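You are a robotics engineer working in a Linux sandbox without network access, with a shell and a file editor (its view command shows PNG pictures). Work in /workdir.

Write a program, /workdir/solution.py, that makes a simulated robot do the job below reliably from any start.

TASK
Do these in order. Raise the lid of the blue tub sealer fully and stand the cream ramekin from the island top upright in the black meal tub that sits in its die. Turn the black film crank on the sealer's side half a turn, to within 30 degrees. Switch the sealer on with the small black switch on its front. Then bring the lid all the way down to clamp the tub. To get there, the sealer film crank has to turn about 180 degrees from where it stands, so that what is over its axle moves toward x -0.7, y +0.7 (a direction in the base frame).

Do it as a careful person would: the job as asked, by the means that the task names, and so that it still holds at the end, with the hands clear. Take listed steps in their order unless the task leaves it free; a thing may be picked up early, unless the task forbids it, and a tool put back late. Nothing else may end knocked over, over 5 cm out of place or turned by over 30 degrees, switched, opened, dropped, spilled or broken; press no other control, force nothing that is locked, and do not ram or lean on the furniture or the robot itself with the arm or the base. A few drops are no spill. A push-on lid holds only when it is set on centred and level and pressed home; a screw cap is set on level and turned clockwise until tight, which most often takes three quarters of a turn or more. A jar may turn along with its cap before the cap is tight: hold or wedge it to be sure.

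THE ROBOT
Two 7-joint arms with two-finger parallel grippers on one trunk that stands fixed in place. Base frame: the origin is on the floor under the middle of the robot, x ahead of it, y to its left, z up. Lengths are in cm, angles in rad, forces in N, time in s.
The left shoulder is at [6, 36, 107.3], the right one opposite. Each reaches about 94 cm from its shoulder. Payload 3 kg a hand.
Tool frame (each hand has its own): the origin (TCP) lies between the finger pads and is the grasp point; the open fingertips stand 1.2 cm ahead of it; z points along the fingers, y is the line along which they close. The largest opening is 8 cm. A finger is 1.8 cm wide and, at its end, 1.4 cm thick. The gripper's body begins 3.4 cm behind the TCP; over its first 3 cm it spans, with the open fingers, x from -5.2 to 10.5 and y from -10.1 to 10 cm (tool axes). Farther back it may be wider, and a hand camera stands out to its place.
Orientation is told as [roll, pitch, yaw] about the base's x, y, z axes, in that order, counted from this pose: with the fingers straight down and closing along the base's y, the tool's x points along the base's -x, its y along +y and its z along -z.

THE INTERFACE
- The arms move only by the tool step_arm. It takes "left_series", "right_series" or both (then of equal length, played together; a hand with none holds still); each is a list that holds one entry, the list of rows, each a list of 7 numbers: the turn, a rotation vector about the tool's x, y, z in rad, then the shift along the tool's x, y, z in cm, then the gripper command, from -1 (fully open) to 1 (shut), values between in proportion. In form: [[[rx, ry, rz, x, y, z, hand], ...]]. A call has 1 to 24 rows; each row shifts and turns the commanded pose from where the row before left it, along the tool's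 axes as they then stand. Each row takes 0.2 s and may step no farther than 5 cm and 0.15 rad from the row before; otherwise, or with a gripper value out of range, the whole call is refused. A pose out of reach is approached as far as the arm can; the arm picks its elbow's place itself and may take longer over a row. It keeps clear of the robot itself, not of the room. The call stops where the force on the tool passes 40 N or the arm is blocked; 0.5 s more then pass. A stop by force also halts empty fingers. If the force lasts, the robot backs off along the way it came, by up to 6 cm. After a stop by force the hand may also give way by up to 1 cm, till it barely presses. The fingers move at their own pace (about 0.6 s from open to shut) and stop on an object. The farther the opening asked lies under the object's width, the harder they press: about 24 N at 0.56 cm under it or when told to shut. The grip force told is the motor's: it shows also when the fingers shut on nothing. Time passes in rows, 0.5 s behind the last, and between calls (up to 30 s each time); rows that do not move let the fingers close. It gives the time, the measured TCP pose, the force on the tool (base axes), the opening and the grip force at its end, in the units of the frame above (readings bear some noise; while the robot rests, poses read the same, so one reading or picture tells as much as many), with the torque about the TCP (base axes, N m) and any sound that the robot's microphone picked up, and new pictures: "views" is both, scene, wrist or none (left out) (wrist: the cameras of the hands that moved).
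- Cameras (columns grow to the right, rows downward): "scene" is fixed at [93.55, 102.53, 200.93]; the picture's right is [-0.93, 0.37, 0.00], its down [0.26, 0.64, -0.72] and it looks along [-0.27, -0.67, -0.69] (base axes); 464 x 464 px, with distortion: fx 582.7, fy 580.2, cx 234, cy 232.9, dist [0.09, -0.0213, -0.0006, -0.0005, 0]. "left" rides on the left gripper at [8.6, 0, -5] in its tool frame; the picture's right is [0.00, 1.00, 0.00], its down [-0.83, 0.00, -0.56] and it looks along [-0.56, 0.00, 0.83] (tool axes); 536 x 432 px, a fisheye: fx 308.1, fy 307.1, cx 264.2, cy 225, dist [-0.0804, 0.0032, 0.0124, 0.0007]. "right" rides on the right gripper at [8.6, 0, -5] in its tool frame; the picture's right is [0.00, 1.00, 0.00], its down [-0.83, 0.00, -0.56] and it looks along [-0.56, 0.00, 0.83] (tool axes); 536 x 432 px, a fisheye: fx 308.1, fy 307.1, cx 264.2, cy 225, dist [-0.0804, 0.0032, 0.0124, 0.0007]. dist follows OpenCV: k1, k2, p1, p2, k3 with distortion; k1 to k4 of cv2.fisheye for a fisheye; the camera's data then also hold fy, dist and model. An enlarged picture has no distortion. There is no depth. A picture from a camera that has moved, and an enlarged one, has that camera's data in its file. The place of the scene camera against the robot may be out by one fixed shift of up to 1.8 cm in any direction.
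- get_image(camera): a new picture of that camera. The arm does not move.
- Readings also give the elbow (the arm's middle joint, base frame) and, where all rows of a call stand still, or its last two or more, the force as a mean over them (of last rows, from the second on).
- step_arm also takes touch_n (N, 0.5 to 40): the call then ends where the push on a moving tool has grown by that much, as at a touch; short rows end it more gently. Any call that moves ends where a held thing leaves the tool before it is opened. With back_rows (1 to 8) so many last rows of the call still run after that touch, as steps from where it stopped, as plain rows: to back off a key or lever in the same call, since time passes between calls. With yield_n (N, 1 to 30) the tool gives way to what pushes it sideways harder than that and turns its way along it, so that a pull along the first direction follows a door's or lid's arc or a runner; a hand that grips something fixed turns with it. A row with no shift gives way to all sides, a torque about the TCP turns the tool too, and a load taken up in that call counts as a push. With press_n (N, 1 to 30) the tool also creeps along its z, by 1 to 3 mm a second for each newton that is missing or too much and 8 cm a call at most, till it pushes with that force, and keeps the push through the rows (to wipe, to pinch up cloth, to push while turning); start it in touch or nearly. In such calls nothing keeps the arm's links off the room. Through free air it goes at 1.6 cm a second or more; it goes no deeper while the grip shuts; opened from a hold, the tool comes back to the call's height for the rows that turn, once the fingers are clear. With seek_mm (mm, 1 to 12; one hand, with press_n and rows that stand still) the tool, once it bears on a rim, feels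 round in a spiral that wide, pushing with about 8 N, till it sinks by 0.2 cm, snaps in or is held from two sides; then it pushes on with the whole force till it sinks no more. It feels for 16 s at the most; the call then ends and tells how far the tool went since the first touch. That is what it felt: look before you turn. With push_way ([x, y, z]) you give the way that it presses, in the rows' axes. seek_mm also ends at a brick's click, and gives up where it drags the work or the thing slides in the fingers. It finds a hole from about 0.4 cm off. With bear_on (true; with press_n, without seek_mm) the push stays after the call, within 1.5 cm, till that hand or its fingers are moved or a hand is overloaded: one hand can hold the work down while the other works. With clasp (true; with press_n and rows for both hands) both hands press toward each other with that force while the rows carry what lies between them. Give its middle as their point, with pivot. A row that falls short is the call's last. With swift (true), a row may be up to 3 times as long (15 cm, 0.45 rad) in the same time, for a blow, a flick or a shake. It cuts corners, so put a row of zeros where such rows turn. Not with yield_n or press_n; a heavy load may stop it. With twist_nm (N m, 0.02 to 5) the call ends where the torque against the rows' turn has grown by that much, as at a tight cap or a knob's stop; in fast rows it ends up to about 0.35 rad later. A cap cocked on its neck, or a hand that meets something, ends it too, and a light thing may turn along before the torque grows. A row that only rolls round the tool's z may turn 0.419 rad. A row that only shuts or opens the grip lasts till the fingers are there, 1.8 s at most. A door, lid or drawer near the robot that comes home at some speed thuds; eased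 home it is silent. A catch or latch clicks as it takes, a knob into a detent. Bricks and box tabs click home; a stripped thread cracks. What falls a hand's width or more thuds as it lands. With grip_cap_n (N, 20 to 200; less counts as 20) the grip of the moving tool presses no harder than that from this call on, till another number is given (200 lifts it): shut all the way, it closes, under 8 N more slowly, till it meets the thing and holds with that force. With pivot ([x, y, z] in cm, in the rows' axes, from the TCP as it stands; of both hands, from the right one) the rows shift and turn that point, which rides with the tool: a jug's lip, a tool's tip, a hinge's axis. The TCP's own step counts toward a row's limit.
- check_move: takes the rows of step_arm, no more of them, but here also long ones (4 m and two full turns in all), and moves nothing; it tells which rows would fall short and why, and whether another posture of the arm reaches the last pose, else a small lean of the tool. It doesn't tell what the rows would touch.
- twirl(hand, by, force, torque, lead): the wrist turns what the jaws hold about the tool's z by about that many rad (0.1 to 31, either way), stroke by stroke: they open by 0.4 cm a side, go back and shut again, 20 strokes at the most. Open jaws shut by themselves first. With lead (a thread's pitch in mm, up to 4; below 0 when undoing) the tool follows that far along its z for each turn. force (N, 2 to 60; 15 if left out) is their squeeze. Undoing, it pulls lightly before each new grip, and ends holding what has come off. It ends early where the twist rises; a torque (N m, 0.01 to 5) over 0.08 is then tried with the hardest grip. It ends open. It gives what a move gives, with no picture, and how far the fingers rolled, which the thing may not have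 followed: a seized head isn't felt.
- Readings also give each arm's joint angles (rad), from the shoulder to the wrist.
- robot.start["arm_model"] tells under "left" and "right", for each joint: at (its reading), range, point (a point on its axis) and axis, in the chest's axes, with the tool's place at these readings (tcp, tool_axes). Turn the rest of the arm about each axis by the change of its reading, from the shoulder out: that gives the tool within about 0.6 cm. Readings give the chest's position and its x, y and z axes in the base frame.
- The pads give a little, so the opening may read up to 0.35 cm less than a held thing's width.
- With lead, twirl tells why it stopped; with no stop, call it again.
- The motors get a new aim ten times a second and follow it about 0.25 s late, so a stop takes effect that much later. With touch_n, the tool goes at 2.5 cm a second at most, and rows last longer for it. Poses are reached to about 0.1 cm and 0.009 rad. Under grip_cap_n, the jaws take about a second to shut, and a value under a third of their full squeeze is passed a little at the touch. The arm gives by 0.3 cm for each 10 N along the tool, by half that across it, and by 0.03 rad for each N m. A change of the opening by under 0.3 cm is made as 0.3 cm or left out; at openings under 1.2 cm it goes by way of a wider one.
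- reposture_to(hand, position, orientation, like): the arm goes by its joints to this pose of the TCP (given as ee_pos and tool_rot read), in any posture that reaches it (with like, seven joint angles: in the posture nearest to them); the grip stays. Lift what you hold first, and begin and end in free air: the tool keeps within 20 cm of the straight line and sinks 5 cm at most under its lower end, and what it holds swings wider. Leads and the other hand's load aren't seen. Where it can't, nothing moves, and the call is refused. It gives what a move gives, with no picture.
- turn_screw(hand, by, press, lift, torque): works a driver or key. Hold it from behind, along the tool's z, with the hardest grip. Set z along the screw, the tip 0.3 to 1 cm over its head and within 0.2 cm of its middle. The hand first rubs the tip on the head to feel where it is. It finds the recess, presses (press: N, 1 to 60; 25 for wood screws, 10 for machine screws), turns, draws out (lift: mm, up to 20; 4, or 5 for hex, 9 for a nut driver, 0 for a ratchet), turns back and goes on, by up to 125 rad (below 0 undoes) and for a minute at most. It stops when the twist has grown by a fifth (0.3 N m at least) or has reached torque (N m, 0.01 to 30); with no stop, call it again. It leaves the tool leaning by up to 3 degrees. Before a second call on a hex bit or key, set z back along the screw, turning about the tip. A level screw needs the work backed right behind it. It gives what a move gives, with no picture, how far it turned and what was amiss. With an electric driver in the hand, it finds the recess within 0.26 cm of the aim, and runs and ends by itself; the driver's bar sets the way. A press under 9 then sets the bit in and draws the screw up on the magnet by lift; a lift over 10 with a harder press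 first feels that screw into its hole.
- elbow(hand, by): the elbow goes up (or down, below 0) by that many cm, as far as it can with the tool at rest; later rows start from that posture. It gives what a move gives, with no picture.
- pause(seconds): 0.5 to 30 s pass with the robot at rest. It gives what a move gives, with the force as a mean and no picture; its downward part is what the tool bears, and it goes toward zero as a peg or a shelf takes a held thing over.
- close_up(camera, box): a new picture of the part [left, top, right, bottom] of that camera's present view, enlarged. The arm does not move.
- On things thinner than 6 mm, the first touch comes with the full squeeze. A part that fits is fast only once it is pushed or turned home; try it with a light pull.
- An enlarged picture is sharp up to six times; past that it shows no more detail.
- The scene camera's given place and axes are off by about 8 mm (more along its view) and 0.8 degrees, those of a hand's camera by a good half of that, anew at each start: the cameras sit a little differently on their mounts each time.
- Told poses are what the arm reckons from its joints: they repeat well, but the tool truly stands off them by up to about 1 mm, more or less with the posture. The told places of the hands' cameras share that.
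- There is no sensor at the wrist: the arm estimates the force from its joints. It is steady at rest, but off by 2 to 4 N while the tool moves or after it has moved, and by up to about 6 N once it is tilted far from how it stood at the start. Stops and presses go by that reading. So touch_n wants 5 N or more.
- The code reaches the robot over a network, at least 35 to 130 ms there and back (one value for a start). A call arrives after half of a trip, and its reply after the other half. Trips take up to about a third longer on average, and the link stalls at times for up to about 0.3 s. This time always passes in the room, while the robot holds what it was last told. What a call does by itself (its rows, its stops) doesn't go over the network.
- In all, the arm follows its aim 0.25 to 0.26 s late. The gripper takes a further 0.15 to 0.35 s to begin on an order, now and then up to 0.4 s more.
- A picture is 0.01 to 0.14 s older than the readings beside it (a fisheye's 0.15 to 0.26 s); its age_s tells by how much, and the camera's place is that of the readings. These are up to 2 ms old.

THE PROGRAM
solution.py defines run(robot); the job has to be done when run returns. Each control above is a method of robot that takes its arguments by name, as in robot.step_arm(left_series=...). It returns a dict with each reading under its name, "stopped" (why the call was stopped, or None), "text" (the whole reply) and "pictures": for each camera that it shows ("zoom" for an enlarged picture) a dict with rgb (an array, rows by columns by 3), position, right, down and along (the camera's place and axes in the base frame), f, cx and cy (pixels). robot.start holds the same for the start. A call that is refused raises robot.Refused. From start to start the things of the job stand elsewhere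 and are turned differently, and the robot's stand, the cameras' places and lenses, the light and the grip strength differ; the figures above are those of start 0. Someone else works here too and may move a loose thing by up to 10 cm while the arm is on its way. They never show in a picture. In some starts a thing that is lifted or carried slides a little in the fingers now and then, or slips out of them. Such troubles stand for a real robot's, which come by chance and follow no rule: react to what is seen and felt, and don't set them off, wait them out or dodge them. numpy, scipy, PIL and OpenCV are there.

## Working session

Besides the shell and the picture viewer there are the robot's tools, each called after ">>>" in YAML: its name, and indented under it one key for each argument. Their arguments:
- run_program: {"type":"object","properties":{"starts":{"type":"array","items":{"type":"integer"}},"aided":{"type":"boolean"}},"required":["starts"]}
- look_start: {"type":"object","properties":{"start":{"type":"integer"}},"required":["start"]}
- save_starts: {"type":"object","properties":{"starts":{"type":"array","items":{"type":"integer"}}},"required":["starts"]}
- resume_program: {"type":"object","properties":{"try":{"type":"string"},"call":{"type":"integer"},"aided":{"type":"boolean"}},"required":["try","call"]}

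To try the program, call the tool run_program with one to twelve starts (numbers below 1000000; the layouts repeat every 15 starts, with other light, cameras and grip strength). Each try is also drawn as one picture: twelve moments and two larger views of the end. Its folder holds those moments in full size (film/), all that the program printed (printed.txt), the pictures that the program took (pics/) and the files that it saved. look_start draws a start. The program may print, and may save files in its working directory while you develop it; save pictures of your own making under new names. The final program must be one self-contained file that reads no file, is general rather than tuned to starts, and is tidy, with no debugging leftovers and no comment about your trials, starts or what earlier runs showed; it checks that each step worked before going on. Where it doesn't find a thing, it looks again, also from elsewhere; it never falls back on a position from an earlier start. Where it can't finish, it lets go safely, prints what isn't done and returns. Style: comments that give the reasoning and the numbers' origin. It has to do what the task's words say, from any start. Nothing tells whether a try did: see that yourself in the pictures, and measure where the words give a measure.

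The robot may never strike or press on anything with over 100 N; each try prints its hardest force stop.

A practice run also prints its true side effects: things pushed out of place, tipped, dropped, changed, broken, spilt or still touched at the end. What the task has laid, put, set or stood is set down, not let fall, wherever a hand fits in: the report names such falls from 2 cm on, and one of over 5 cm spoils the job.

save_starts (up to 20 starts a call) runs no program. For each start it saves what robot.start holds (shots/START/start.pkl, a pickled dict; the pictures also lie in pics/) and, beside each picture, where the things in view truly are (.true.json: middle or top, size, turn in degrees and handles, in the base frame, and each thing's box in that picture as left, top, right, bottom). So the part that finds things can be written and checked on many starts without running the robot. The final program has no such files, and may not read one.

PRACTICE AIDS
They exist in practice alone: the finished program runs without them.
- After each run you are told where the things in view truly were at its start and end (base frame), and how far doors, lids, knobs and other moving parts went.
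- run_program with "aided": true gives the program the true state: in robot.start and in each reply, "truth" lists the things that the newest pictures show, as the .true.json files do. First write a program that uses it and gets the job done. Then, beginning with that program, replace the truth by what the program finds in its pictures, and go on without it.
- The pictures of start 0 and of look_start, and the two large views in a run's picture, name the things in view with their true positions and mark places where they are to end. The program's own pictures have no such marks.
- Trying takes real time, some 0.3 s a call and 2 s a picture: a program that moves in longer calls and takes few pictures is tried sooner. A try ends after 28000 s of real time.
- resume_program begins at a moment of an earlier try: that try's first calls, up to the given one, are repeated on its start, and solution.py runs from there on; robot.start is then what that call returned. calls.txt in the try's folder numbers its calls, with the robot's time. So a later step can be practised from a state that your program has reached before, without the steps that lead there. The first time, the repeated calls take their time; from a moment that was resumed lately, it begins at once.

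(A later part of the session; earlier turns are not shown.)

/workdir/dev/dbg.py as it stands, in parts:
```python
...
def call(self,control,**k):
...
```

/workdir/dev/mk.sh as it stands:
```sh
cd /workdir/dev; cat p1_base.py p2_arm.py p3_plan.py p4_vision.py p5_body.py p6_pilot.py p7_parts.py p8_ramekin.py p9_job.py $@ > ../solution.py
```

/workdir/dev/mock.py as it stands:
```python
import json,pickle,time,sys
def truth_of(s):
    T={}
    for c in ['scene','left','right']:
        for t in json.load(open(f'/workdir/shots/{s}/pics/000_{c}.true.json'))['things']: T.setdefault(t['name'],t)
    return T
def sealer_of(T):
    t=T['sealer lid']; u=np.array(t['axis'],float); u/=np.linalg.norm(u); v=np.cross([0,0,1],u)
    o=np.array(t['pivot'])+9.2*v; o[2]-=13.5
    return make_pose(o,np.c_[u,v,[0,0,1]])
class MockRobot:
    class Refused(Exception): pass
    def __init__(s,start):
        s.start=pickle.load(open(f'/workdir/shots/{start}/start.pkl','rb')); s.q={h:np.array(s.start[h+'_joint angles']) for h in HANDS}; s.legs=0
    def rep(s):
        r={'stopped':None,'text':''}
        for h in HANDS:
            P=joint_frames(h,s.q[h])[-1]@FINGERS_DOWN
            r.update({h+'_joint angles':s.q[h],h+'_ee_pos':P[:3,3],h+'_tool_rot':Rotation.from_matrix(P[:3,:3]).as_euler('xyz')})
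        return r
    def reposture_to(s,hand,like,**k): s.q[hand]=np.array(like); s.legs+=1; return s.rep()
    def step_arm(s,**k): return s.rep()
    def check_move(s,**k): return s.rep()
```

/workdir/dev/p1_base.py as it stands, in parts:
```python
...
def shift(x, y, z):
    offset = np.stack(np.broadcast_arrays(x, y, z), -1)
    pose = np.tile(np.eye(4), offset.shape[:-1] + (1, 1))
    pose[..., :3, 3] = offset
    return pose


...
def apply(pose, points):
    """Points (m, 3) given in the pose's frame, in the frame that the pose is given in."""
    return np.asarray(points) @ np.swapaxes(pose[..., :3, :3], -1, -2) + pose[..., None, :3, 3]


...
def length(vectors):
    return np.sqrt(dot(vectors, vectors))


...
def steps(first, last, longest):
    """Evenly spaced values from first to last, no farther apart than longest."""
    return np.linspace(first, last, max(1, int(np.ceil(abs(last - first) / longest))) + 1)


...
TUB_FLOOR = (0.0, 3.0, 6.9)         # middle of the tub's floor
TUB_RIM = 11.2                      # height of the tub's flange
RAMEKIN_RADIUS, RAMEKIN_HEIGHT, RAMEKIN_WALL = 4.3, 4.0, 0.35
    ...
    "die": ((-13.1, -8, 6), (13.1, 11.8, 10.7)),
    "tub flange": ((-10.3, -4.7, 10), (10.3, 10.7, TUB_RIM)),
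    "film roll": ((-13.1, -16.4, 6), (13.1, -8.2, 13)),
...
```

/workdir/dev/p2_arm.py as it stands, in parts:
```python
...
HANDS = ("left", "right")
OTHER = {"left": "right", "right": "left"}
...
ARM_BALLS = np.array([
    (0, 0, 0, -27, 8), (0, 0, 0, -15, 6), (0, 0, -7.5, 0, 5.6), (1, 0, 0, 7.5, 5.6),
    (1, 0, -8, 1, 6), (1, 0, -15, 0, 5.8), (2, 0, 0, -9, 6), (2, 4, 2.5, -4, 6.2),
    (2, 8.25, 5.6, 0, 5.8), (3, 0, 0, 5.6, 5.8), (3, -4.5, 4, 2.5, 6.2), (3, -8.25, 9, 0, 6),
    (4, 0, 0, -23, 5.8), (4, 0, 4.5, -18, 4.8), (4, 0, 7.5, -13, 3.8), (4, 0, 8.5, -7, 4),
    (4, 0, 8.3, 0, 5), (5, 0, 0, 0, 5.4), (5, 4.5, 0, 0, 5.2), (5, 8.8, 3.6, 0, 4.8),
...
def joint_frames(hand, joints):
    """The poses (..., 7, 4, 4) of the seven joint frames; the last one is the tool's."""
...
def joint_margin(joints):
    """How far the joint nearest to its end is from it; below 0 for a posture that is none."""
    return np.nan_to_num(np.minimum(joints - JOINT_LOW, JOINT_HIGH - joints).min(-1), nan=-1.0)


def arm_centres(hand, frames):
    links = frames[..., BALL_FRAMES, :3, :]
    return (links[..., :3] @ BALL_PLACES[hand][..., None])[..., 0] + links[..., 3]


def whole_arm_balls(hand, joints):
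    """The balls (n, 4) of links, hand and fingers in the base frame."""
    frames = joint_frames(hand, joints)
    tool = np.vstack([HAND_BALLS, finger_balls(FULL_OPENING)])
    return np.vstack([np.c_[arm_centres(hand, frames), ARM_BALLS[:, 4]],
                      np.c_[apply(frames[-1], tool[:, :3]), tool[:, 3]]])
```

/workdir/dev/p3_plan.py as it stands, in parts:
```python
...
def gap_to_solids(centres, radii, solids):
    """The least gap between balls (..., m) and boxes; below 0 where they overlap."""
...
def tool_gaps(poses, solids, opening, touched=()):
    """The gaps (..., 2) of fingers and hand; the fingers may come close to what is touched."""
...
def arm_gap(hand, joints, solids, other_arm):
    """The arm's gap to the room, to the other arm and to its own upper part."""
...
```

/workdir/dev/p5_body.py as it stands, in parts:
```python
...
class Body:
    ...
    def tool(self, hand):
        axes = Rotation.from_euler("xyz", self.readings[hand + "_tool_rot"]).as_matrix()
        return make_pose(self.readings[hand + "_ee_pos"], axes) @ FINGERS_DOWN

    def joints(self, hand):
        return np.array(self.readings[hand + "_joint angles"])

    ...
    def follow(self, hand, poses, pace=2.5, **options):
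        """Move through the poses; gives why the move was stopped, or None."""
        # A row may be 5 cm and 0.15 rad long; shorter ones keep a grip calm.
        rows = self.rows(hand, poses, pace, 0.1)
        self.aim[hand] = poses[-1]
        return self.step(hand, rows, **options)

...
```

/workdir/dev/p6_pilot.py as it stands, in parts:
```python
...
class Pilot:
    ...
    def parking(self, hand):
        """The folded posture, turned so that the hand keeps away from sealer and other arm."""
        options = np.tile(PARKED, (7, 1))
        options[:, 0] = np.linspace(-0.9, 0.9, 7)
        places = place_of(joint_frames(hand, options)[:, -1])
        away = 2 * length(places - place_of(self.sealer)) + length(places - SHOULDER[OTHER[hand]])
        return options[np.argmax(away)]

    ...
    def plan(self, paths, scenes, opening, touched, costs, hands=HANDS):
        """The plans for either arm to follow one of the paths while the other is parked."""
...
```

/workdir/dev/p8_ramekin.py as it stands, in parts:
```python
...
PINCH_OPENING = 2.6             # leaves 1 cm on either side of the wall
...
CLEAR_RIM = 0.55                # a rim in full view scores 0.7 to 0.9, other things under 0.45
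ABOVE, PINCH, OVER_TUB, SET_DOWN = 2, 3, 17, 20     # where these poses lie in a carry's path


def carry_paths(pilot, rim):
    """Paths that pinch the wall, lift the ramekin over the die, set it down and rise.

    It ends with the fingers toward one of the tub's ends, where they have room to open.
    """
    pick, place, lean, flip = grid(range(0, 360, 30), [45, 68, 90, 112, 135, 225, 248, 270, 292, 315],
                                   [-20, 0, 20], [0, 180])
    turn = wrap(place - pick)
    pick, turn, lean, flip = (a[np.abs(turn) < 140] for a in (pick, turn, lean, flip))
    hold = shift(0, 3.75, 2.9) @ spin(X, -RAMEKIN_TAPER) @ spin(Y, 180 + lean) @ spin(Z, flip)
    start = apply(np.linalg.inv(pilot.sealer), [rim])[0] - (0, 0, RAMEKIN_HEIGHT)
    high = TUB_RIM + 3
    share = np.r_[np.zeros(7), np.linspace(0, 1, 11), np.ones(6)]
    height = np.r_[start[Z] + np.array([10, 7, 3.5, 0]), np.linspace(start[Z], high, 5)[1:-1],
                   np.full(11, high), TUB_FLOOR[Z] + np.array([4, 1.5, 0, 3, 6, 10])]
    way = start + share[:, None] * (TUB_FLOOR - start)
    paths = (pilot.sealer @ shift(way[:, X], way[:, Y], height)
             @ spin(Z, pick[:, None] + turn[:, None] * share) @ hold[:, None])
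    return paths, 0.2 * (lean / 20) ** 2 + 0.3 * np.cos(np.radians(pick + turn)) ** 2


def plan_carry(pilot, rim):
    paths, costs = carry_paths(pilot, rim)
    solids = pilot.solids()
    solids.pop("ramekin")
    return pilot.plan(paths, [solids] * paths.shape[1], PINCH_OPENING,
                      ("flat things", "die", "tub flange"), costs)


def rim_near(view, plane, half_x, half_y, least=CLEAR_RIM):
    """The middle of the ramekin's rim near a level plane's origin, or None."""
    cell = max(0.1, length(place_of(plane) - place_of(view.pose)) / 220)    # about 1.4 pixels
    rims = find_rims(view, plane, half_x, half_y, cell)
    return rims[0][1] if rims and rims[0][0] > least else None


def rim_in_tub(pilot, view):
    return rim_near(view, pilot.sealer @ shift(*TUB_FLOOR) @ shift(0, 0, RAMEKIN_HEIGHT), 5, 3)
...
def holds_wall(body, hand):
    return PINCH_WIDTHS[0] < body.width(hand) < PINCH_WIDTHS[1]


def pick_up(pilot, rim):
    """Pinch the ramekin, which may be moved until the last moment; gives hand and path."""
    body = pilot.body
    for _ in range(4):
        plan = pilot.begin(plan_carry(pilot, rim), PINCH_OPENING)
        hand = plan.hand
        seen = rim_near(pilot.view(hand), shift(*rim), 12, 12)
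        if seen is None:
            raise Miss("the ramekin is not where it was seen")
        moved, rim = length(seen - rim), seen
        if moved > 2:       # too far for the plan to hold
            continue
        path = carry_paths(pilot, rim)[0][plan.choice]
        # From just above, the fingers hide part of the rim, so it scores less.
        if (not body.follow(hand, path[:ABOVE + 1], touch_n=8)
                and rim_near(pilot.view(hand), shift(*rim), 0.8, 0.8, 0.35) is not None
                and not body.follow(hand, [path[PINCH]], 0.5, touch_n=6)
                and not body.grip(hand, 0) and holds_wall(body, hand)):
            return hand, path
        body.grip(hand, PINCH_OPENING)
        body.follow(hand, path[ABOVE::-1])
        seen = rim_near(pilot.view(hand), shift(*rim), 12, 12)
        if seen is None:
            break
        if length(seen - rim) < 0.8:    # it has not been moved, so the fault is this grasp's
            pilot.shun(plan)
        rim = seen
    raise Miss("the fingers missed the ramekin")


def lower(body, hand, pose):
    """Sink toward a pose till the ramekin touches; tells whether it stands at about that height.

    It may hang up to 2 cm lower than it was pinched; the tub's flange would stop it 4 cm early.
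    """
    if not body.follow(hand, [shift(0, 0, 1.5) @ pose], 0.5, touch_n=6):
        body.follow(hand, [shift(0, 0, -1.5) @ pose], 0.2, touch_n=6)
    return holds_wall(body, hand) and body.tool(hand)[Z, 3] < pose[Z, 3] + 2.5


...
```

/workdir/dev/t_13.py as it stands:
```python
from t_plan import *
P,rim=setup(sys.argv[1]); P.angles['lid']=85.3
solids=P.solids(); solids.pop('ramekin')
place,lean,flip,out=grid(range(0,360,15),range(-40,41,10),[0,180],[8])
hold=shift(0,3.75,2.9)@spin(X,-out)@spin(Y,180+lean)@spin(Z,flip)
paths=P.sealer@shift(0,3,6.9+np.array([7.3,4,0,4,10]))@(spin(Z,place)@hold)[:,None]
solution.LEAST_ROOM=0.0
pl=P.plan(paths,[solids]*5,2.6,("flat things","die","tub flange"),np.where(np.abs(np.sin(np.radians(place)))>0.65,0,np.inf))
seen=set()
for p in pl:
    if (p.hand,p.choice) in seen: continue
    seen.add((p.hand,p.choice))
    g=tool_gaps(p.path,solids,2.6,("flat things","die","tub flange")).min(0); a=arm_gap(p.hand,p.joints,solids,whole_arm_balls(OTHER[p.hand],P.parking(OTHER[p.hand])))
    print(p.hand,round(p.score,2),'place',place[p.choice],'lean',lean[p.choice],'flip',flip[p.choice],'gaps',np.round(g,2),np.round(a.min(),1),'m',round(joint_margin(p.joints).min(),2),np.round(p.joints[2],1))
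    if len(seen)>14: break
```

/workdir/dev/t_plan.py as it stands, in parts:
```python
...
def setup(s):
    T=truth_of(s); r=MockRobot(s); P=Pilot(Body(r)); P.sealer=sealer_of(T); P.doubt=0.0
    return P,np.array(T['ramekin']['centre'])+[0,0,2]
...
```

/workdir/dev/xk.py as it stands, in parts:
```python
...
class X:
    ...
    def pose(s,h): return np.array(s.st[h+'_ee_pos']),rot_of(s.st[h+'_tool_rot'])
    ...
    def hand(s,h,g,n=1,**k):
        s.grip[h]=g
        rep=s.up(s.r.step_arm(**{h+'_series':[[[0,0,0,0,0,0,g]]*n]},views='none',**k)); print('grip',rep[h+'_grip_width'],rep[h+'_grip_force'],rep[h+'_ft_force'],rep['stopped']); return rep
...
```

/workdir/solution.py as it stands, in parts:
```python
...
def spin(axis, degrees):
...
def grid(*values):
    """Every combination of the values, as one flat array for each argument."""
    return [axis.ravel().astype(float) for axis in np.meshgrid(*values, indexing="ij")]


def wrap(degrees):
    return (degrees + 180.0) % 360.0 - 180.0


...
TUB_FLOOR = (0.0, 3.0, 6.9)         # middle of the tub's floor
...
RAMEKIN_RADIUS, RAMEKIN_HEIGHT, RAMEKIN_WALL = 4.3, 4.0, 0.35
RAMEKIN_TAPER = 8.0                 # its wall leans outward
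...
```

```bash
cd /workdir/dev && python3 - <<'E'
p='p1_base.py'; s=open(p).read()
s=s.replace('TUB_RIM = 11.2 ','TUB_RIM = 11.0 ').replace('((-10.3, -4.7, 10), (10.3, 10.7, TUB_RIM))','((-9.6, -4.1, 10), (9.6, 10.1, TUB_RIM))')
open(p,'w').write(s)
p='p8_ramekin.py'; s=open(p).read()
s=s.replace('[-20, 0, 20], [0, 180])','range(-30, 31, 10), [0, 180])').replace('shift(0, 3.75, 2.9)','shift(0, 3.78, 3.1)').replace('np.array([4, 1.5, 0, 3, 6, 10])','np.array([4.5, 2.5, 0.7, 3, 6, 10])').replace('0.2 * (lean / 20) ** 2','0.3 * (lean / 30) ** 2')
open(p,'w').write(s)
E
sed -i 's/3.75,2.9/3.78,3.1/; s/\[7.3,4,0,4,10\]/[7.3,4,0.7,4,10]/' t_13.py; sh mk.sh; python3 t_13.py 13 | head; python3 t_plan.py 13 9 1 2>/dev/null
```

```text
left 1.87 place 60.0 lean 20.0 flip 0.0 gaps [3.15 1.1 ] 2.7 m 0.24 [-0.   1.5  1.7  1.3 -1.2  1.9  0.8]
left 1.76 place 75.0 lean 20.0 flip 0.0 gaps [3.15 1.06] 2.0 m 0.36 [-0.1  1.4  1.6  1.5 -1.   1.7  1.1]
left 1.59 place 60.0 lean 20.0 flip 180.0 gaps [3.15 1.43] 1.9 m 0.47 [-0.   1.2  1.5  1.3 -0.9  1.7 -2.4]
left 1.48 place 75.0 lean 30.0 flip 180.0 gaps [3.17 0.62] 2.2 m 0.6 [ 0.1  0.9  1.   1.3 -0.3  1.6 -2.4]
left 1.43 place 75.0 lean 20.0 flip 180.0 gaps [3.15 1.43] 1.5 m 0.55 [-0.1  1.2  1.4  1.5 -0.8  1.6 -2.2]
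left 1.35 place 45.0 lean 20.0 flip 180.0 gaps [3.15 1.06] 1.5 m 0.34 [ 0.1  1.4  1.6  1.2 -1.1  1.9 -2.6]
left 1.34 place 300.0 lean -30.0 flip 0.0 gaps [3.17 0.5 ] 3.3 m 0.4 [ 0.1  1.2  1.3  1.1 -0.6  1.6 -1.4]
right 1.19 place 75.0 lean 40.0 flip 180.0 gaps [3.21 0.37] 2.1 m 1.08 [-0.6  0.6  1.2  1.9 -0.1  1.6 -2.2]
left 1.17 place 60.0 lean 30.0 flip 180.0 gaps [3.17 0.5 ] 1.3 m 0.29 [ 0.3  1.   0.9  1.1 -0.4  1.8 -2.7]
right 1.16 place 90.0 lean 20.0 flip 180.0 gaps [3.15 1.11] 1.4 m 0.24 [-1.4 -1.3  1.4  2.   1.   1.9 -3.4]

L 13 | lid 3-83 r 2.11 m0.37 c0.50 l4 0s | carry l 1.18 m0.46  l6 1s | crank 0-90 l 2.39 m0.34 c0.25 l3 3s | crank 90-180 l 2.00 m0.16 c0.06 l2 1s | switch 0-50 r 1.55 m0.98 c0.00 l8 1s | lid 83-3 r 2.02 m0.37 c0.50 l4 1s
L 9 | lid 3-43 l 2.56 m0.67 c0.03 l7 1s | lid 43-83 l 2.45 m0.50 c0.15 l3 0s | carry l 2.25 m0.27  l3 1s | crank 0-180 r 1.86 m0.28 c0.00 l9 0s | switch 0-50 l 2.52 m1.12 c0.00 l6 0s | lid 83-43 l 2.39 m0.55 c0.12 l2 0s | lid 43-3 l 2.64 m0.38 c0.03 l2 0s
L 1 | lid 3-43 l 2.65 m0.77 c0.03 l5 1s | lid 43-83 l 2.52 m0.68 c0.15 l2 0s | carry l 2.45 m0.61  l6 1s | crank 0-180 l 2.10 m0.48 c0.06 l6 1s | switch 0-50 l 2.49 m0.57 c0.00 l4 0s | lid 83-3 l 1.92 m0.55 c0.09 l3 0s
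```

```bash
cd /workdir/dev && cat > t_mv.py <<'E'
from t_plan import *
rng=np.random.default_rng(0)
for s in sys.argv[1:]:
    P,rim=setup(s); P.angles['lid']=85.3; r0=apply(np.linalg.inv(P.sealer),[rim])[0]; out=[]
    for h in HANDS: P.body.robot.q[h]=P.parking(h)
    P.body.call('step_arm')
    for a in range(0,360,45):
        r=r0+10*np.array([np.cos(np.radians(a)),np.sin(np.radians(a)),0]); r[0]=max(r[0],-17); r[1]=max(r[1],19.6)
        pl=plan_carry(P,apply(P.sealer,[r])[0]); out.append(f'{pl[0].hand[0]}{pl[0].score:.2f}' if pl else f'NONE{np.round(r[:2])}')
    print('L',s,np.round(r0[:2]),*out,flush=True)
E
(python3 t_mv.py 0 1 2 3 4 5 6 7 > /tmp/o1.txt &  python3 t_mv.py 8 9 10 11 12 13 14 > /tmp/o2.txt; wait) 2>/dev/null; cat /tmp/o1.txt /tmp/o2.txt
```

```text
L 0 [-6. 19.] l2.67 l2.67 l2.63 l2.61 l2.64 l2.63 l2.62 l2.67
L 1 [-11.  31.] l2.70 l2.69 l2.59 l2.61 l2.61 r2.65 l2.62 l2.68
L 2 [-8. 29.] l2.70 l2.68 l2.62 l2.62 r2.66 l2.64 l2.63 l2.69
L 3 [-9. 36.] r2.66 r2.60 r2.65 r2.66 r2.67 r2.66 r2.69 r2.70
L 4 [-15.  26.] r2.65 r2.66 r2.64 r2.63 r2.57 r2.34 r2.50 r2.64
L 5 [-9. 36.] l2.66 l2.62 l2.57 l2.37 l2.56 l2.61 l2.65 l2.67
L 6 [-15.  30.] l2.66 l2.61 l2.49 l2.42 l2.58 l2.63 l2.64 l2.67
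L 7 [-0. 29.] l2.71 l2.69 l2.65 l2.63 l2.64 l2.65 l2.70 l2.71
L 8 [-5. 29.] l2.69 l2.69 l2.66 l2.61 l2.60 l2.62 l2.66 l2.68
L 9 [-15.  53.] l2.57 l2.43 l2.10 l1.91 l2.13 l2.44 l2.48 l2.58
L 10 [-4. 33.] l2.69 l2.67 l2.63 l2.52 l2.56 l2.64 l2.66 l2.69
L 11 [-7. 34.] l2.70 l2.70 l2.65 l2.61 l2.61 l2.63 l2.68 l2.69
L 12 [ 5. 34.] l1.21 l1.17 l1.08 r2.58 r2.68 r2.71 r2.59 r1.47
L 13 [-16.  29.] l0.65 NONE[-8. 36.] l1.34 l1.35 l1.49 l1.55 l1.60 l1.63
L 14 [-6. 23.] l2.66 l2.65 l2.59 l2.58 l2.61 l2.60 l2.61 l2.64
```

```bash
cd /workdir/dev && cat > t_13b.py <<'E'
from t_plan import *
P,rim=setup('13'); P.angles['lid']=85.3
solids=P.solids(); solids.pop('ramekin')
solution.LEAST_ROOM=0.2
for d in ([0,0],[7,7],[10,0]):
  pl=plan_carry(P,rim+P.sealer[:3,:2]@d)
  for p in pl[:2]:
    g=tool_gaps(p.path,solids,2.6,("flat things","die","tub flange")); a=arm_gap(p.hand,p.joints,solids,whole_arm_balls(OTHER[p.hand],P.parking(OTHER[p.hand])))
    print(d,p.hand,round(p.score,2),p.choice,'hand',np.round(g[:,1].min(),1),g[:,1].argmin(),'arm',np.round(a[::2],1),'m',round(joint_margin(p.joints).min(),2),np.round(p.joints[0],1),np.round(p.joints[20],1))
    t=a.argmin(); c=arm_centres(p.hand,joint_frames(p.hand,p.joints[t]))
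    G={(n,i):gap_to_solids(c[i:i+1],ARM_BALLS[i:i+1,4],[s]) for n,s in solids.items() for i in range(4,len(c))}
    print('    ',[(k,round(float(G[k]),1)) for k in sorted(G,key=G.get)[:4]])
E
python3 t_13b.py 2>/dev/null
```

```text
[0, 0] left 1.46 683 hand 1.4 20 arm [14.9 11.2 11.2 14.9 13.7 12.   9.9  7.3  4.8  2.5  2.2  3.2] m 0.47 [-0.4  1.   1.3  1.5 -0.9  1.  -0.7] [-0.1  1.3  1.5  1.4 -0.9  1.7 -2.2]
     [(('lid', 16), 2.2), (('lid', 15), 2.5), (('near leg', 16), 4.6), (('lid bar', 16), 4.9)]
[0, 0] left 1.45 473 hand 1.4 20 arm [18.1 11.6 11.6 18.6 20.6 17.  12.9  8.8  5.2  2.4  2.   3. ] m 0.4 [-0.2  1.2  1.3  1.  -0.7  1.5 -1.9] [-0.1  1.2  1.4  1.4 -0.8  1.6 -2.3]
     [(('lid', 16), 2.0), (('lid', 15), 2.1), (('near leg', 16), 4.3), (('lid bar', 16), 4.6)]
[7, 7] left 0.67 683 hand 0.9 3 arm [14.  10.1 10.1 13.9 13.3 12.  10.4  7.8  5.   1.9  0.8  2.7] m 0.27 [ 0.1  1.1  0.9  0.9 -0.6  1.1 -0.9] [-0.1  1.   1.3  1.4 -0.6  1.5 -2.4]
     [(('lid', 15), 0.8), (('lid', 16), 1.6), (('near leg', 16), 3.8), (('lid bar', 16), 4.6)]
[7, 7] left 0.6 809 hand 0.9 3 arm [13.2  6.9  6.9 13.1 12.   9.8  7.8  5.9  3.4  1.1  1.2  1.5] m 0.24 [ 0.   1.3  1.4  0.9 -1.4  1.2 -0.2] [-0.2  1.5  1.7  1.6 -1.1  1.6 -1.7]
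     [(('lid', 16), 1.0), (('lid', 15), 5.6), (('near leg', 16), 5.8), (('lid bar', 16), 6.3)]
[10, 0] left 1.0 570 hand 1.1 20 arm [12.9  8.3  8.3 13.2 12.6 11.3  9.6  7.3  4.8  2.1  1.3  2.9] m 0.25 [-0.1  1.1  1.1  1.1 -0.6  1.2  1.8] [-0.1  1.1  1.3  1.4 -0.7  1.6  0.8]
     [(('lid', 15), 1.3), (('lid', 16), 1.8), (('near leg', 16), 4.0), (('lid bar', 16), 4.9)]
[10, 0] left 0.84 436 hand 0.9 3 arm [11.   6.1  6.1 10.9 10.4  9.3  8.   6.5  3.7  1.2  1.5  1.5] m 0.39 [-0.1  1.1  1.2  1.3 -1.2  1.1  1.1] [ 0.   1.3  1.5  1.3 -1.   1.5 -1. ]
     [(('lid', 15), 1.2), (('lid', 16), 2.4), (('near leg', 16), 4.2), (('lid bar', 16), 4.3)]
```

```bash
cd /workdir/dev && cat > t_13c.py <<'E'
from t_plan import *
import solution
def mk(picks,places,leans,turnmax,du=0,dv=0,early=False):
  def carry_paths(pilot, rim):
    pick, place, lean, flip = grid(picks, places, leans, [0, 180])
    turn = wrap(place - pick)
    pick, turn, lean, flip = (a[np.abs(turn) < turnmax] for a in (pick, turn, lean, flip))
    hold = shift(0, 3.78, 3.1) @ spin(X, -RAMEKIN_TAPER) @ spin(Y, 180 + lean) @ spin(Z, flip)
    start = apply(np.linalg.inv(pilot.sealer), [rim])[0] - (0, 0, RAMEKIN_HEIGHT)
    high = TUB_RIM + 3
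    share = np.r_[np.zeros(7), np.linspace(0, 1, 11), np.ones(6)]
    height = np.r_[start[Z] + np.array([10, 7, 3.5, 0]), np.linspace(start[Z], high, 5)[1:-1],
                   np.full(11, high), TUB_FLOOR[Z] + np.array([4.5, 2.5, 0.7, 3, 6, 10])]
    way = start + share[:, None] * (np.array(TUB_FLOOR)+[du,dv,0] - start)
    paths = (pilot.sealer @ shift(way[:, X], way[:, Y], height)
             @ spin(Z, pick[:, None] + turn[:, None] * share) @ hold[:, None])
    return paths, 0.3 * (lean / 30) ** 2 + 0.3 * np.cos(np.radians(pick + turn)) ** 2
  return carry_paths
solution.LEAST_ROOM=0.2
P,rim=setup('13'); P.angles['lid']=85.3
for h in HANDS: P.body.robot.q[h]=P.parking(h)
P.body.call('step_arm')
pl5=[45, 68, 90, 112, 135, 225, 248, 270, 292, 315]; pl7=[*range(45,136,15),*range(225,316,15)]
for name,f in dict(base=mk(range(0,360,30),pl5,range(-30,31,10),140),fine=mk(range(0,360,20),pl7,range(-30,31,10),140),fine_l=mk(range(0,360,20),pl7,range(-30,31,5),140),turn180=mk(range(0,360,20),pl7,range(-30,31,10),181),off=mk(range(0,360,20),pl7,range(-30,31,10),140,-1,0.5),offv=mk(range(0,360,20),pl7,range(-30,31,10),140,0,0.5)).items():
    solution.carry_paths=f; out=[]; t0=time.time()
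    for d in ([0,0],[7,7],[10,0],[0,10],[7,-7]):
        pl=plan_carry(P,rim+P.sealer[:3,:2]@d); out.append(f'{pl[0].hand[0]}{pl[0].score:.2f}' if pl else 'NONE')
    print(name,*out,round((time.time()-t0)/5,1),flush=True)
E
python3 t_13c.py 2>/dev/null
```

```text
base l1.46 l0.66 l0.95 l1.34 l1.63 0.5
fine l1.44 l1.05 l1.31 l1.14 l1.50 1.0
fine_l l1.75 l1.05 l1.31 l1.68 l1.50 1.9
turn180 l1.44 l1.08 l1.31 l1.14 l1.50 1.3
off l1.85 l1.27 l1.36 l1.56 l1.89 1.0
offv l1.63 l1.28 l1.37 l1.56 l1.63 1.0
```

```bash
cd /workdir/dev && python3 - <<'E'
p='p8_ramekin.py'; s=open(p).read()
a=s.index('ABOVE, PINCH, OVER_TUB'); b=s.index('def rim_near')
s=s[:a]+'''ABOVE, PINCH, OVER_TUB, SET_DOWN = 2, 3, 17, 20     # where these poses lie in a carry's path
CARRIED = np.r_[np.zeros(7), np.linspace(0, 1, 11), np.ones(6)]     # the share of the way at each


def carry_paths(pilot, rim, spacing, forward):
    """Paths that pinch the wall, lift the ramekin over the die, set it down and rise.

    They end with the fingers toward one of the tub's ends, where they have room to open.
    The last 0.7 cm of the way down is left to the touch.
    """
    pick, end, askew, lean, flip = grid(steps(0, 360, 3 * spacing)[1:], [90, 270],
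                                        steps(-45, 45, 2.25 * spacing), steps(-30, 30, spacing),
                                        [0, 180])
    turn = wrap(end + askew - pick)
    pick, turn, askew, lean, flip = (a[np.abs(turn) < 140] for a in (pick, turn, askew, lean, flip))
    # The pads take the wall 0.9 cm under the rim and lean as it does, so it hangs level.
    hold = shift(0, 3.78, 3.1) @ spin(X, -RAMEKIN_TAPER) @ spin(Y, 180 + lean) @ spin(Z, flip)
    start = apply(np.linalg.inv(pilot.sealer), [rim])[0] - (0, 0, RAMEKIN_HEIGHT)
    high = TUB_RIM + 3
    height = np.r_[start[Z] + np.array([10, 7, 3.5, 0]), np.linspace(start[Z], high, 5)[1:-1],
                   np.full(11, high), TUB_FLOOR[Z] + np.array([4.5, 2.5, 0.7, 3, 6, 10])]
    way = start + CARRIED[:, None] * (np.add(TUB_FLOOR, (0, forward, 0)) - start)
    paths = (pilot.sealer @ shift(way[:, X], way[:, Y], height)
             @ spin(Z, pick[:, None] + turn[:, None] * CARRIED) @ hold[:, None])
    return paths, 0.3 * (lean / 30) ** 2 + 0.15 * (askew / 45) ** 2


def plan_carry(pilot, rim):
    """Where the open lid leaves the arm little room, a finer search aims 0.5 cm farther from it."""
    solids = pilot.solids()
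    del solids["ramekin"]
    plans = []
    for spacing, forward in ((10, 0.0), (5, 0.5)):
        if not plans or plans[0].score < 2:
            paths, costs = carry_paths(pilot, rim, spacing, forward)
            plans += pilot.plan(paths, [solids] * len(CARRIED), PINCH_OPENING,
                                ("flat things", "die", "tub flange"), costs)
            plans.sort(key=lambda plan: -plan.score)
    return plans


'''+s[b:]
s=s.replace('''        moved, rim = length(seen - rim), seen
        if moved > 2:       # too far for the plan to hold
            continue
        path = carry_paths(pilot, rim)[0][plan.choice]
''','''        moved, rim = seen - rim, seen
        if length(moved) > 2:       # too far for the plan to hold
            continue
        path = shift(*np.outer(moved, 1 - CARRIED)) @ plan.path
''')
s=s.replace('''    It may hang up to 2 cm lower than it was pinched; the tub's flange would stop it 4 cm early.
    """
    if not body.follow(hand, [shift(0, 0, 1.5) @ pose], 0.5, touch_n=6):
        body.follow(hand, [shift(0, 0, -1.5) @ pose], 0.2, touch_n=6)
    return holds_wall(body, hand) and body.tool(hand)[Z, 3] < pose[Z, 3] + 2.5''','''    It may hang up to 2 cm lower than it was pinched; the tub's flange would stop it 4 cm early.
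    """
    if not body.follow(hand, [shift(0, 0, 1) @ pose], 0.5, touch_n=6):
        body.follow(hand, [shift(0, 0, -2) @ pose], 0.2, touch_n=6)
    return holds_wall(body, hand) and body.tool(hand)[Z, 3] < pose[Z, 3] + 2''')
open(p,'w').write(s)
E
sh mk.sh; /usr/bin/time -v python3 t_mv.py 13 12 2>&1 | grep "^L\|Maximum res\|Elapsed"; sh mk.sh dbg.py
```

```text
(no output)
```

>>> run_program:
  starts: [13,7,8,9,10,11,12,14]
  aided: true

```text
start 13: the program ran to its end; ended at 215 s after 144 calls; force stops 2, the hardest at 40 N; side effects: none; picture: runs/015_start13/film.png
truly, at the start (base frame, cm): sealer lid middle [47.4, -16.0, 101.6], turned to 3.0 degrees (shut 0.0, open 85.0); ramekin middle [74.0, -0.5, 90.0], turned 61.0 degrees; sealer film crank middle [31.3, -15.1, 97.2], turned to -0.0 degrees (shut 0.0, open 360.0); tub sealer power switch middle [61.5, -26.0, 90.9], turned to -0.0 degrees (shut 0.0, open 50.0); spray bottle trigger middle [52.3, -54.5, 110.5], turned to -0.0 degrees (shut 0.0, open 20.0); label printer plug middle [29.2, -45.0, 107.5], turned 90.0 degrees
truly, at the end (base frame, cm): sealer lid middle [47.4, -16.0, 101.1], turned to 0.1 degrees (shut 0.0, open 85.0); ramekin middle [48.7, -16.0, 96.9], turned -8.0 degrees; meal tub middle [48.0, -16.0, 96.7], turned -90.0 degrees; sealer film crank middle [31.3, -15.1, 96.8], turned to 174.6 degrees (shut 0.0, open 360.0); tub sealer power switch middle [61.5, -26.0, 92.3], turned to 49.5 degrees (shut 0.0, open 50.0); label printer plug middle [29.2, -45.0, 107.5], turned 90.0 degrees
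truly, parts that move: sealer lid turns from 0 (shut) to 85 (open) degrees: 3 at the start, 0.1 to 85 on the way, 0.1 at the end; sealer film crank turns from 0 (shut) to 360 (open) degrees: -0 at the start, -0.2 to 174.7 on the way, 174.6 at the end; tub sealer power switch turns from 0 (shut) to 50 (open) degrees: -0 at the start, -0 to 49.5 on the way, 49.5 at the end; spray bottle trigger turns from 0 (shut) to 20 (open) degrees: -0 at the start, -0 to -0 on the way, -0 at the end; label printer print button slides from 0 (shut) to 5 (open) mm: -0 at the start, -0 to -0 on the way, -0 at the end; printer roll cover turns from 0 (shut) to 95 (open) degrees: -0 at the start, -0 to -0 on the way, -0 at the end; label printer power switch turns from 0 (shut) to 50 (open) degrees: -0 at the start, -0 to -0 on the way, -0 at the end; fork drawer slides from 0 (shut) to 384 (open) mm: 0 at the start, 0 to 0 on the way, 0 at the end
Trying again: the crank has not made half a turn.
Done: ramekin in the tub, crank turned, sealer on, lid clamped.

start 7: the program ran to its end; ended at 189 s after 129 calls; force stops 0; side effects: none; picture: runs/015_start7/film.png
truly, at the start (base frame, cm): sealer lid middle [69.7, 37.8, 101.6], turned to 3.0 degrees (shut 0.0, open 85.0); ramekin middle [50.5, 56.7, 90.0], turned -121.0 degrees; sealer film crank middle [80.4, 25.7, 97.2], turned to -0.0 degrees (shut 0.0, open 360.0); tub sealer power switch middle [66.8, 54.8, 90.9], turned to -0.0 degrees (shut 0.0, open 50.0)
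truly, at the end (base frame, cm): sealer lid middle [69.7, 37.8, 101.1], turned to 0.1 degrees (shut 0.0, open 85.0); sealer film crank middle [80.4, 25.7, 96.8], turned to 181.6 degrees (shut 0.0, open 360.0); tub sealer power switch middle [66.8, 54.8, 92.3], turned to 49.3 degrees (shut 0.0, open 50.0)
truly, parts that move: sealer lid turns from 0 (shut) to 85 (open) degrees: 3 at the start, -0 to 85 on the way, 0.1 at the end; sealer film crank turns from 0 (shut) to 360 (open) degrees: -0 at the start, -0 to 181.6 on the way, 181.6 at the end; tub sealer power switch turns from 0 (shut) to 50 (open) degrees: -0 at the start, -0 to 49.3 on the way, 49.3 at the end; label printer print button slides from 0 (shut) to 5 (open) mm: -0 at the start, -0 to -0 on the way, -0 at the end; thermometer switch slides from 0 (shut) to 12 (open) mm: 0 at the start, 0 to 0 on the way, 0 at the end; spray bottle trigger turns from 0 (shut) to 20 (open) degrees: -0 at the start, -0 to -0 on the way, -0 at the end; printer roll cover turns from 0 (shut) to 95 (open) degrees: -0 at the start, -0 to -0 on the way, -0 at the end; label printer power switch turns from 0 (shut) to 50 (open) degrees: -0 at the start, -0 to -0 on the way, -0 at the end
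Done: ramekin in the tub, crank turned, sealer on, lid clamped.

start 8: the program ran to its end; ended at 176 s after 123 calls; force stops 0; side effects: none; picture: runs/015_start8/film.png
truly, at the start (base frame, cm): sealer lid middle [71.0, 22.4, 101.6], turned to 3.0 degrees (shut 0.0, open 85.0); ramekin middle [65.6, 48.8, 90.0], turned -163.0 degrees; sealer film crank middle [70.1, 6.3, 97.2], turned to -0.0 degrees (shut 0.0, open 360.0); tub sealer power switch middle [81.0, 36.4, 90.9], turned to -0.0 degrees (shut 0.0, open 50.0)
truly, at the end (base frame, cm): sealer lid middle [71.0, 22.4, 101.1], turned to 0.1 degrees (shut 0.0, open 85.0); sealer film crank middle [70.1, 6.3, 96.8], turned to 180.7 degrees (shut 0.0, open 360.0); tub sealer power switch middle [81.0, 36.4, 92.3], turned to 49.8 degrees (shut 0.0, open 50.0)
truly, parts that move: sealer lid turns from 0 (shut) to 85 (open) degrees: 3 at the start, -0 to 85 on the way, 0.1 at the end; sealer film crank turns from 0 (shut) to 360 (open) degrees: -0 at the start, -0 to 180.7 on the way, 180.7 at the end; tub sealer power switch turns from 0 (shut) to 50 (open) degrees: -0 at the start, -0 to 49.8 on the way, 49.8 at the end; label printer print button slides from 0 (shut) to 5 (open) mm: -0 at the start, -0 to -0 on the way, -0 at the end; spray bottle trigger turns from 0 (shut) to 20 (open) degrees: -0 at the start, -0 to -0 on the way, -0 at the end; printer roll cover turns from 0 (shut) to 95 (open) degrees: -0 at the start, -0 to -0 on the way, -0 at the end; label printer power switch turns from 0 (shut) to 50 (open) degrees: -0 at the start, -0 to -0 on the way, -0 at the end; fork drawer slides from 0 (shut) to 384 (open) mm: 0 at the start, 0 to 0 on the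 way, 0 at the end
Done: ramekin in the tub, crank turned, sealer on, lid clamped.

start 9: the program ran to its end; ended at 208 s after 144 calls; force stops 0; side effects: none; picture: runs/015_start9/film.png
truly, at the start (base frame, cm): sealer lid middle [76.8, 23.6, 101.6], turned to 3.0 degrees (shut 0.0, open 85.0); ramekin middle [30.3, 48.9, 90.0], turned -45.0 degrees; sealer film crank middle [87.5, 11.6, 97.2], turned to -0.0 degrees (shut 0.0, open 360.0); tub sealer power switch middle [73.9, 40.6, 90.9], turned to -0.0 degrees (shut 0.0, open 50.0)
truly, at the end (base frame, cm): sealer lid middle [76.8, 23.6, 101.1], turned to 0.1 degrees (shut 0.0, open 85.0); sealer film crank middle [87.5, 11.6, 96.8], turned to 176.9 degrees (shut 0.0, open 360.0); tub sealer power switch middle [73.9, 40.6, 92.3], turned to 49.9 degrees (shut 0.0, open 50.0)
truly, parts that move: sealer lid turns from 0 (shut) to 85 (open) degrees: 3 at the start, -0 to 85 on the way, 0.1 at the end; sealer film crank turns from 0 (shut) to 360 (open) degrees: -0 at the start, -5 to 177 on the way, 176.9 at the end; tub sealer power switch turns from 0 (shut) to 50 (open) degrees: -0 at the start, -0 to 49.9 on the way, 49.9 at the end; label printer print button slides from 0 (shut) to 5 (open) mm: -0 at the start, -0 to -0 on the way, -0 at the end; printer roll cover turns from 0 (shut) to 95 (open) degrees: -0 at the start, -0 to -0 on the way, -0 at the end; label printer power switch turns from 0 (shut) to 50 (open) degrees: -0 at the start, -0 to -0 on the way, -0 at the end; spray bottle trigger turns from 0 (shut) to 20 (open) degrees: -0 at the start, -0 to -0 on the way, -0 at the end; thermometer switch slides from 0 (shut) to 12 (open) mm: 0 at the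 start, 0 to 0 on the way, 0 at the end
Done: ramekin in the tub, crank turned, sealer on, lid clamped.

start 10: the program ran to its end; ended at 203 s after 132 calls; force stops 0; side effects: none; picture: runs/015_start10/film.png
truly, at the start (base frame, cm): sealer lid middle [66.2, 34.2, 101.6], turned to 3.0 degrees (shut 0.0, open 85.0); ramekin middle [41.6, 52.8, 90.0], turned -138.0 degrees; sealer film crank middle [76.9, 22.2, 97.2], turned to -0.0 degrees (shut 0.0, open 360.0); tub sealer power switch middle [63.3, 51.2, 90.9], turned to -0.0 degrees (shut 0.0, open 50.0)
truly, at the end (base frame, cm): sealer lid middle [66.2, 34.2, 101.1], turned to 0.1 degrees (shut 0.0, open 85.0); sealer film crank middle [76.9, 22.2, 96.8], turned to 181.3 degrees (shut 0.0, open 360.0); tub sealer power switch middle [63.3, 51.2, 92.3], turned to 49.6 degrees (shut 0.0, open 50.0)
truly, parts that move: sealer lid turns from 0 (shut) to 85 (open) degrees: 3 at the start, 0.1 to 85 on the way, 0.1 at the end; sealer film crank turns from 0 (shut) to 360 (open) degrees: -0 at the start, -0 to 181.3 on the way, 181.3 at the end; tub sealer power switch turns from 0 (shut) to 50 (open) degrees: -0 at the start, -0 to 49.6 on the way, 49.6 at the end; label printer print button slides from 0 (shut) to 5 (open) mm: -0 at the start, -0 to -0 on the way, -0 at the end; printer roll cover turns from 0 (shut) to 95 (open) degrees: -0 at the start, -0 to -0 on the way, -0 at the end; spray bottle trigger turns from 0 (shut) to 20 (open) degrees: -0 at the start, -0 to -0 on the way, -0 at the end; label printer power switch turns from 0 (shut) to 50 (open) degrees: -0 at the start, -0 to -0 on the way, -0 at the end; thermometer switch slides from 0 (shut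) to 12 (open) mm: 0 at the start, 0 to 0 on the way, 0 at the end
Done: ramekin in the tub, crank turned, sealer on, lid clamped.

start 11: the program ran to its end; ended at 272 s after 194 calls; force stops 0; side effects: none; picture: runs/015_start11/film.png
truly, at the start (base frame, cm): sealer lid middle [71.0, 2.4, 101.6], turned to 3.0 degrees (shut 0.0, open 85.0); ramekin middle [64.3, 34.4, 90.0], turned -12.0 degrees; sealer film crank middle [70.0, -13.7, 97.2], turned to -0.0 degrees (shut 0.0, open 360.0); tub sealer power switch middle [81.0, 16.4, 90.9], turned to -0.0 degrees (shut 0.0, open 50.0)
truly, at the end (base frame, cm): sealer lid middle [71.0, 2.4, 101.1], turned to 0.1 degrees (shut 0.0, open 85.0); sealer film crank middle [70.0, -13.7, 96.8], turned to 178.6 degrees (shut 0.0, open 360.0); tub sealer power switch middle [81.0, 16.4, 92.3], turned to 49.9 degrees (shut 0.0, open 50.0)
truly, parts that move: sealer lid turns from 0 (shut) to 85 (open) degrees: 3 at the start, -0 to 85 on the way, 0.1 at the end; sealer film crank turns from 0 (shut) to 360 (open) degrees: -0 at the start, -1.6 to 178.6 on the way, 178.6 at the end; tub sealer power switch turns from 0 (shut) to 50 (open) degrees: -0 at the start, -0 to 49.9 on the way, 49.9 at the end; printer roll cover turns from 0 (shut) to 95 (open) degrees: -0 at the start, -0 to -0 on the way, -0 at the end; spray bottle trigger turns from 0 (shut) to 20 (open) degrees: -0 at the start, -0 to -0 on the way, -0 at the end; label printer print button slides from 0 (shut) to 5 (open) mm: -0 at the start, -0 to -0 on the way, -0 at the end; label printer power switch turns from 0 (shut) to 50 (open) degrees: -0 at the start, -0 to -0 on the way, -0 at the end; thermometer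 switch slides from 0 (shut) to 12 (open) mm: 0 at the start, 0 to 0 on the way, 0 at the end
Trying again: the display does not light up.
Trying again: the display does not light up.
Done: ramekin in the tub, crank turned, sealer on, lid clamped.

start 12: the program ran to its end; ended at 209 s after 139 calls; force stops 0; side effects: none; picture: runs/015_start12/film.png
truly, at the start (base frame, cm): sealer lid middle [71.0, -22.6, 101.6], turned to 3.0 degrees (shut 0.0, open 85.0); ramekin middle [76.2, 9.0, 90.0], turned 96.0 degrees; sealer film crank middle [70.1, -38.7, 97.2], turned to -0.0 degrees (shut 0.0, open 360.0); tub sealer power switch middle [81.0, -8.5, 90.9], turned to -0.0 degrees (shut 0.0, open 50.0)
truly, at the end (base frame, cm): sealer lid middle [71.0, -22.6, 101.1], turned to 0.1 degrees (shut 0.0, open 85.0); ramekin middle [71.0, -22.3, 96.9], turned 33.0 degrees; meal tub middle [71.0, -22.0, 96.7], turned 0.0 degrees; sealer film crank middle [70.1, -38.7, 96.8], turned to 180.9 degrees (shut 0.0, open 360.0); tub sealer power switch middle [81.0, -8.5, 92.3], turned to 50.0 degrees (shut 0.0, open 50.0)
truly, parts that move: sealer lid turns from 0 (shut) to 85 (open) degrees: 3 at the start, -0 to 85 on the way, 0.1 at the end; sealer film crank turns from 0 (shut) to 360 (open) degrees: -0 at the start, -0.2 to 181 on the way, 180.9 at the end; tub sealer power switch turns from 0 (shut) to 50 (open) degrees: -0 at the start, -0 to 50 on the way, 50 at the end; label printer print button slides from 0 (shut) to 5 (open) mm: -0 at the start, -0 to -0 on the way, -0 at the end; printer roll cover turns from 0 (shut) to 95 (open) degrees: -0 at the start, -0 to -0 on the way, -0 at the end; spray bottle trigger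 turns from 0 (shut) to 20 (open) degrees: -0 at the start, -0 to -0 on the way, -0 at the end; label printer power switch turns from 0 (shut) to 50 (open) degrees: -0 at the start, -0 to -0 on the way, -0 at the end; thermometer switch slides from 0 (shut) to 12 (open) mm: 0 at the start, 0 to 0 on the way, 0 at the end
Done: ramekin in the tub, crank turned, sealer on, lid clamped.

start 14: the program ran to its end; ended at 229 s after 153 calls; force stops 0; side effects: none; picture: runs/015_start14/film.png
truly, at the start (base frame, cm): sealer lid middle [83.9, 16.5, 101.6], turned to 3.0 degrees (shut 0.0, open 85.0); ramekin middle [65.5, 27.0, 90.0], turned -67.0 degrees; sealer film crank middle [94.6, 4.5, 97.2], turned to -0.0 degrees (shut 0.0, open 360.0); tub sealer power switch middle [81.0, 33.6, 90.9], turned to -0.0 degrees (shut 0.0, open 50.0)
truly, at the end (base frame, cm): sealer lid middle [83.9, 16.5, 101.1], turned to 0.1 degrees (shut 0.0, open 85.0); sealer film crank middle [94.6, 4.5, 96.8], turned to 181.5 degrees (shut 0.0, open 360.0); tub sealer power switch middle [81.0, 33.6, 92.3], turned to 49.9 degrees (shut 0.0, open 50.0)
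truly, parts that move: sealer lid turns from 0 (shut) to 85 (open) degrees: 3 at the start, -0 to 85 on the way, 0.1 at the end; sealer film crank turns from 0 (shut) to 360 (open) degrees: -0 at the start, -0 to 181.5 on the way, 181.5 at the end; tub sealer power switch turns from 0 (shut) to 50 (open) degrees: -0 at the start, -0 to 49.9 on the way, 49.9 at the end; label printer print button slides from 0 (shut) to 5 (open) mm: -0 at the start, -0 to -0 on the way, -0 at the end; printer roll cover turns from 0 (shut) to 95 (open) degrees: -0 at the start, -0 to -0 on the way, -0 at the end; spray bottle trigger turns from 0 (shut) to 20 (open) degrees: -0 at the start, -0 to -0 on the way, -0 at the end; label printer power switch turns from 0 (shut) to 50 (open) degrees: -0 at the start, -0 to -0 on the way, -0 at the end; thermometer switch slides from 0 (shut) to 12 (open) mm: 0 at the start, 0 to 0 on the way, 0 at the end
Done: ramekin in the tub, crank turned, sealer on, lid clamped.
```

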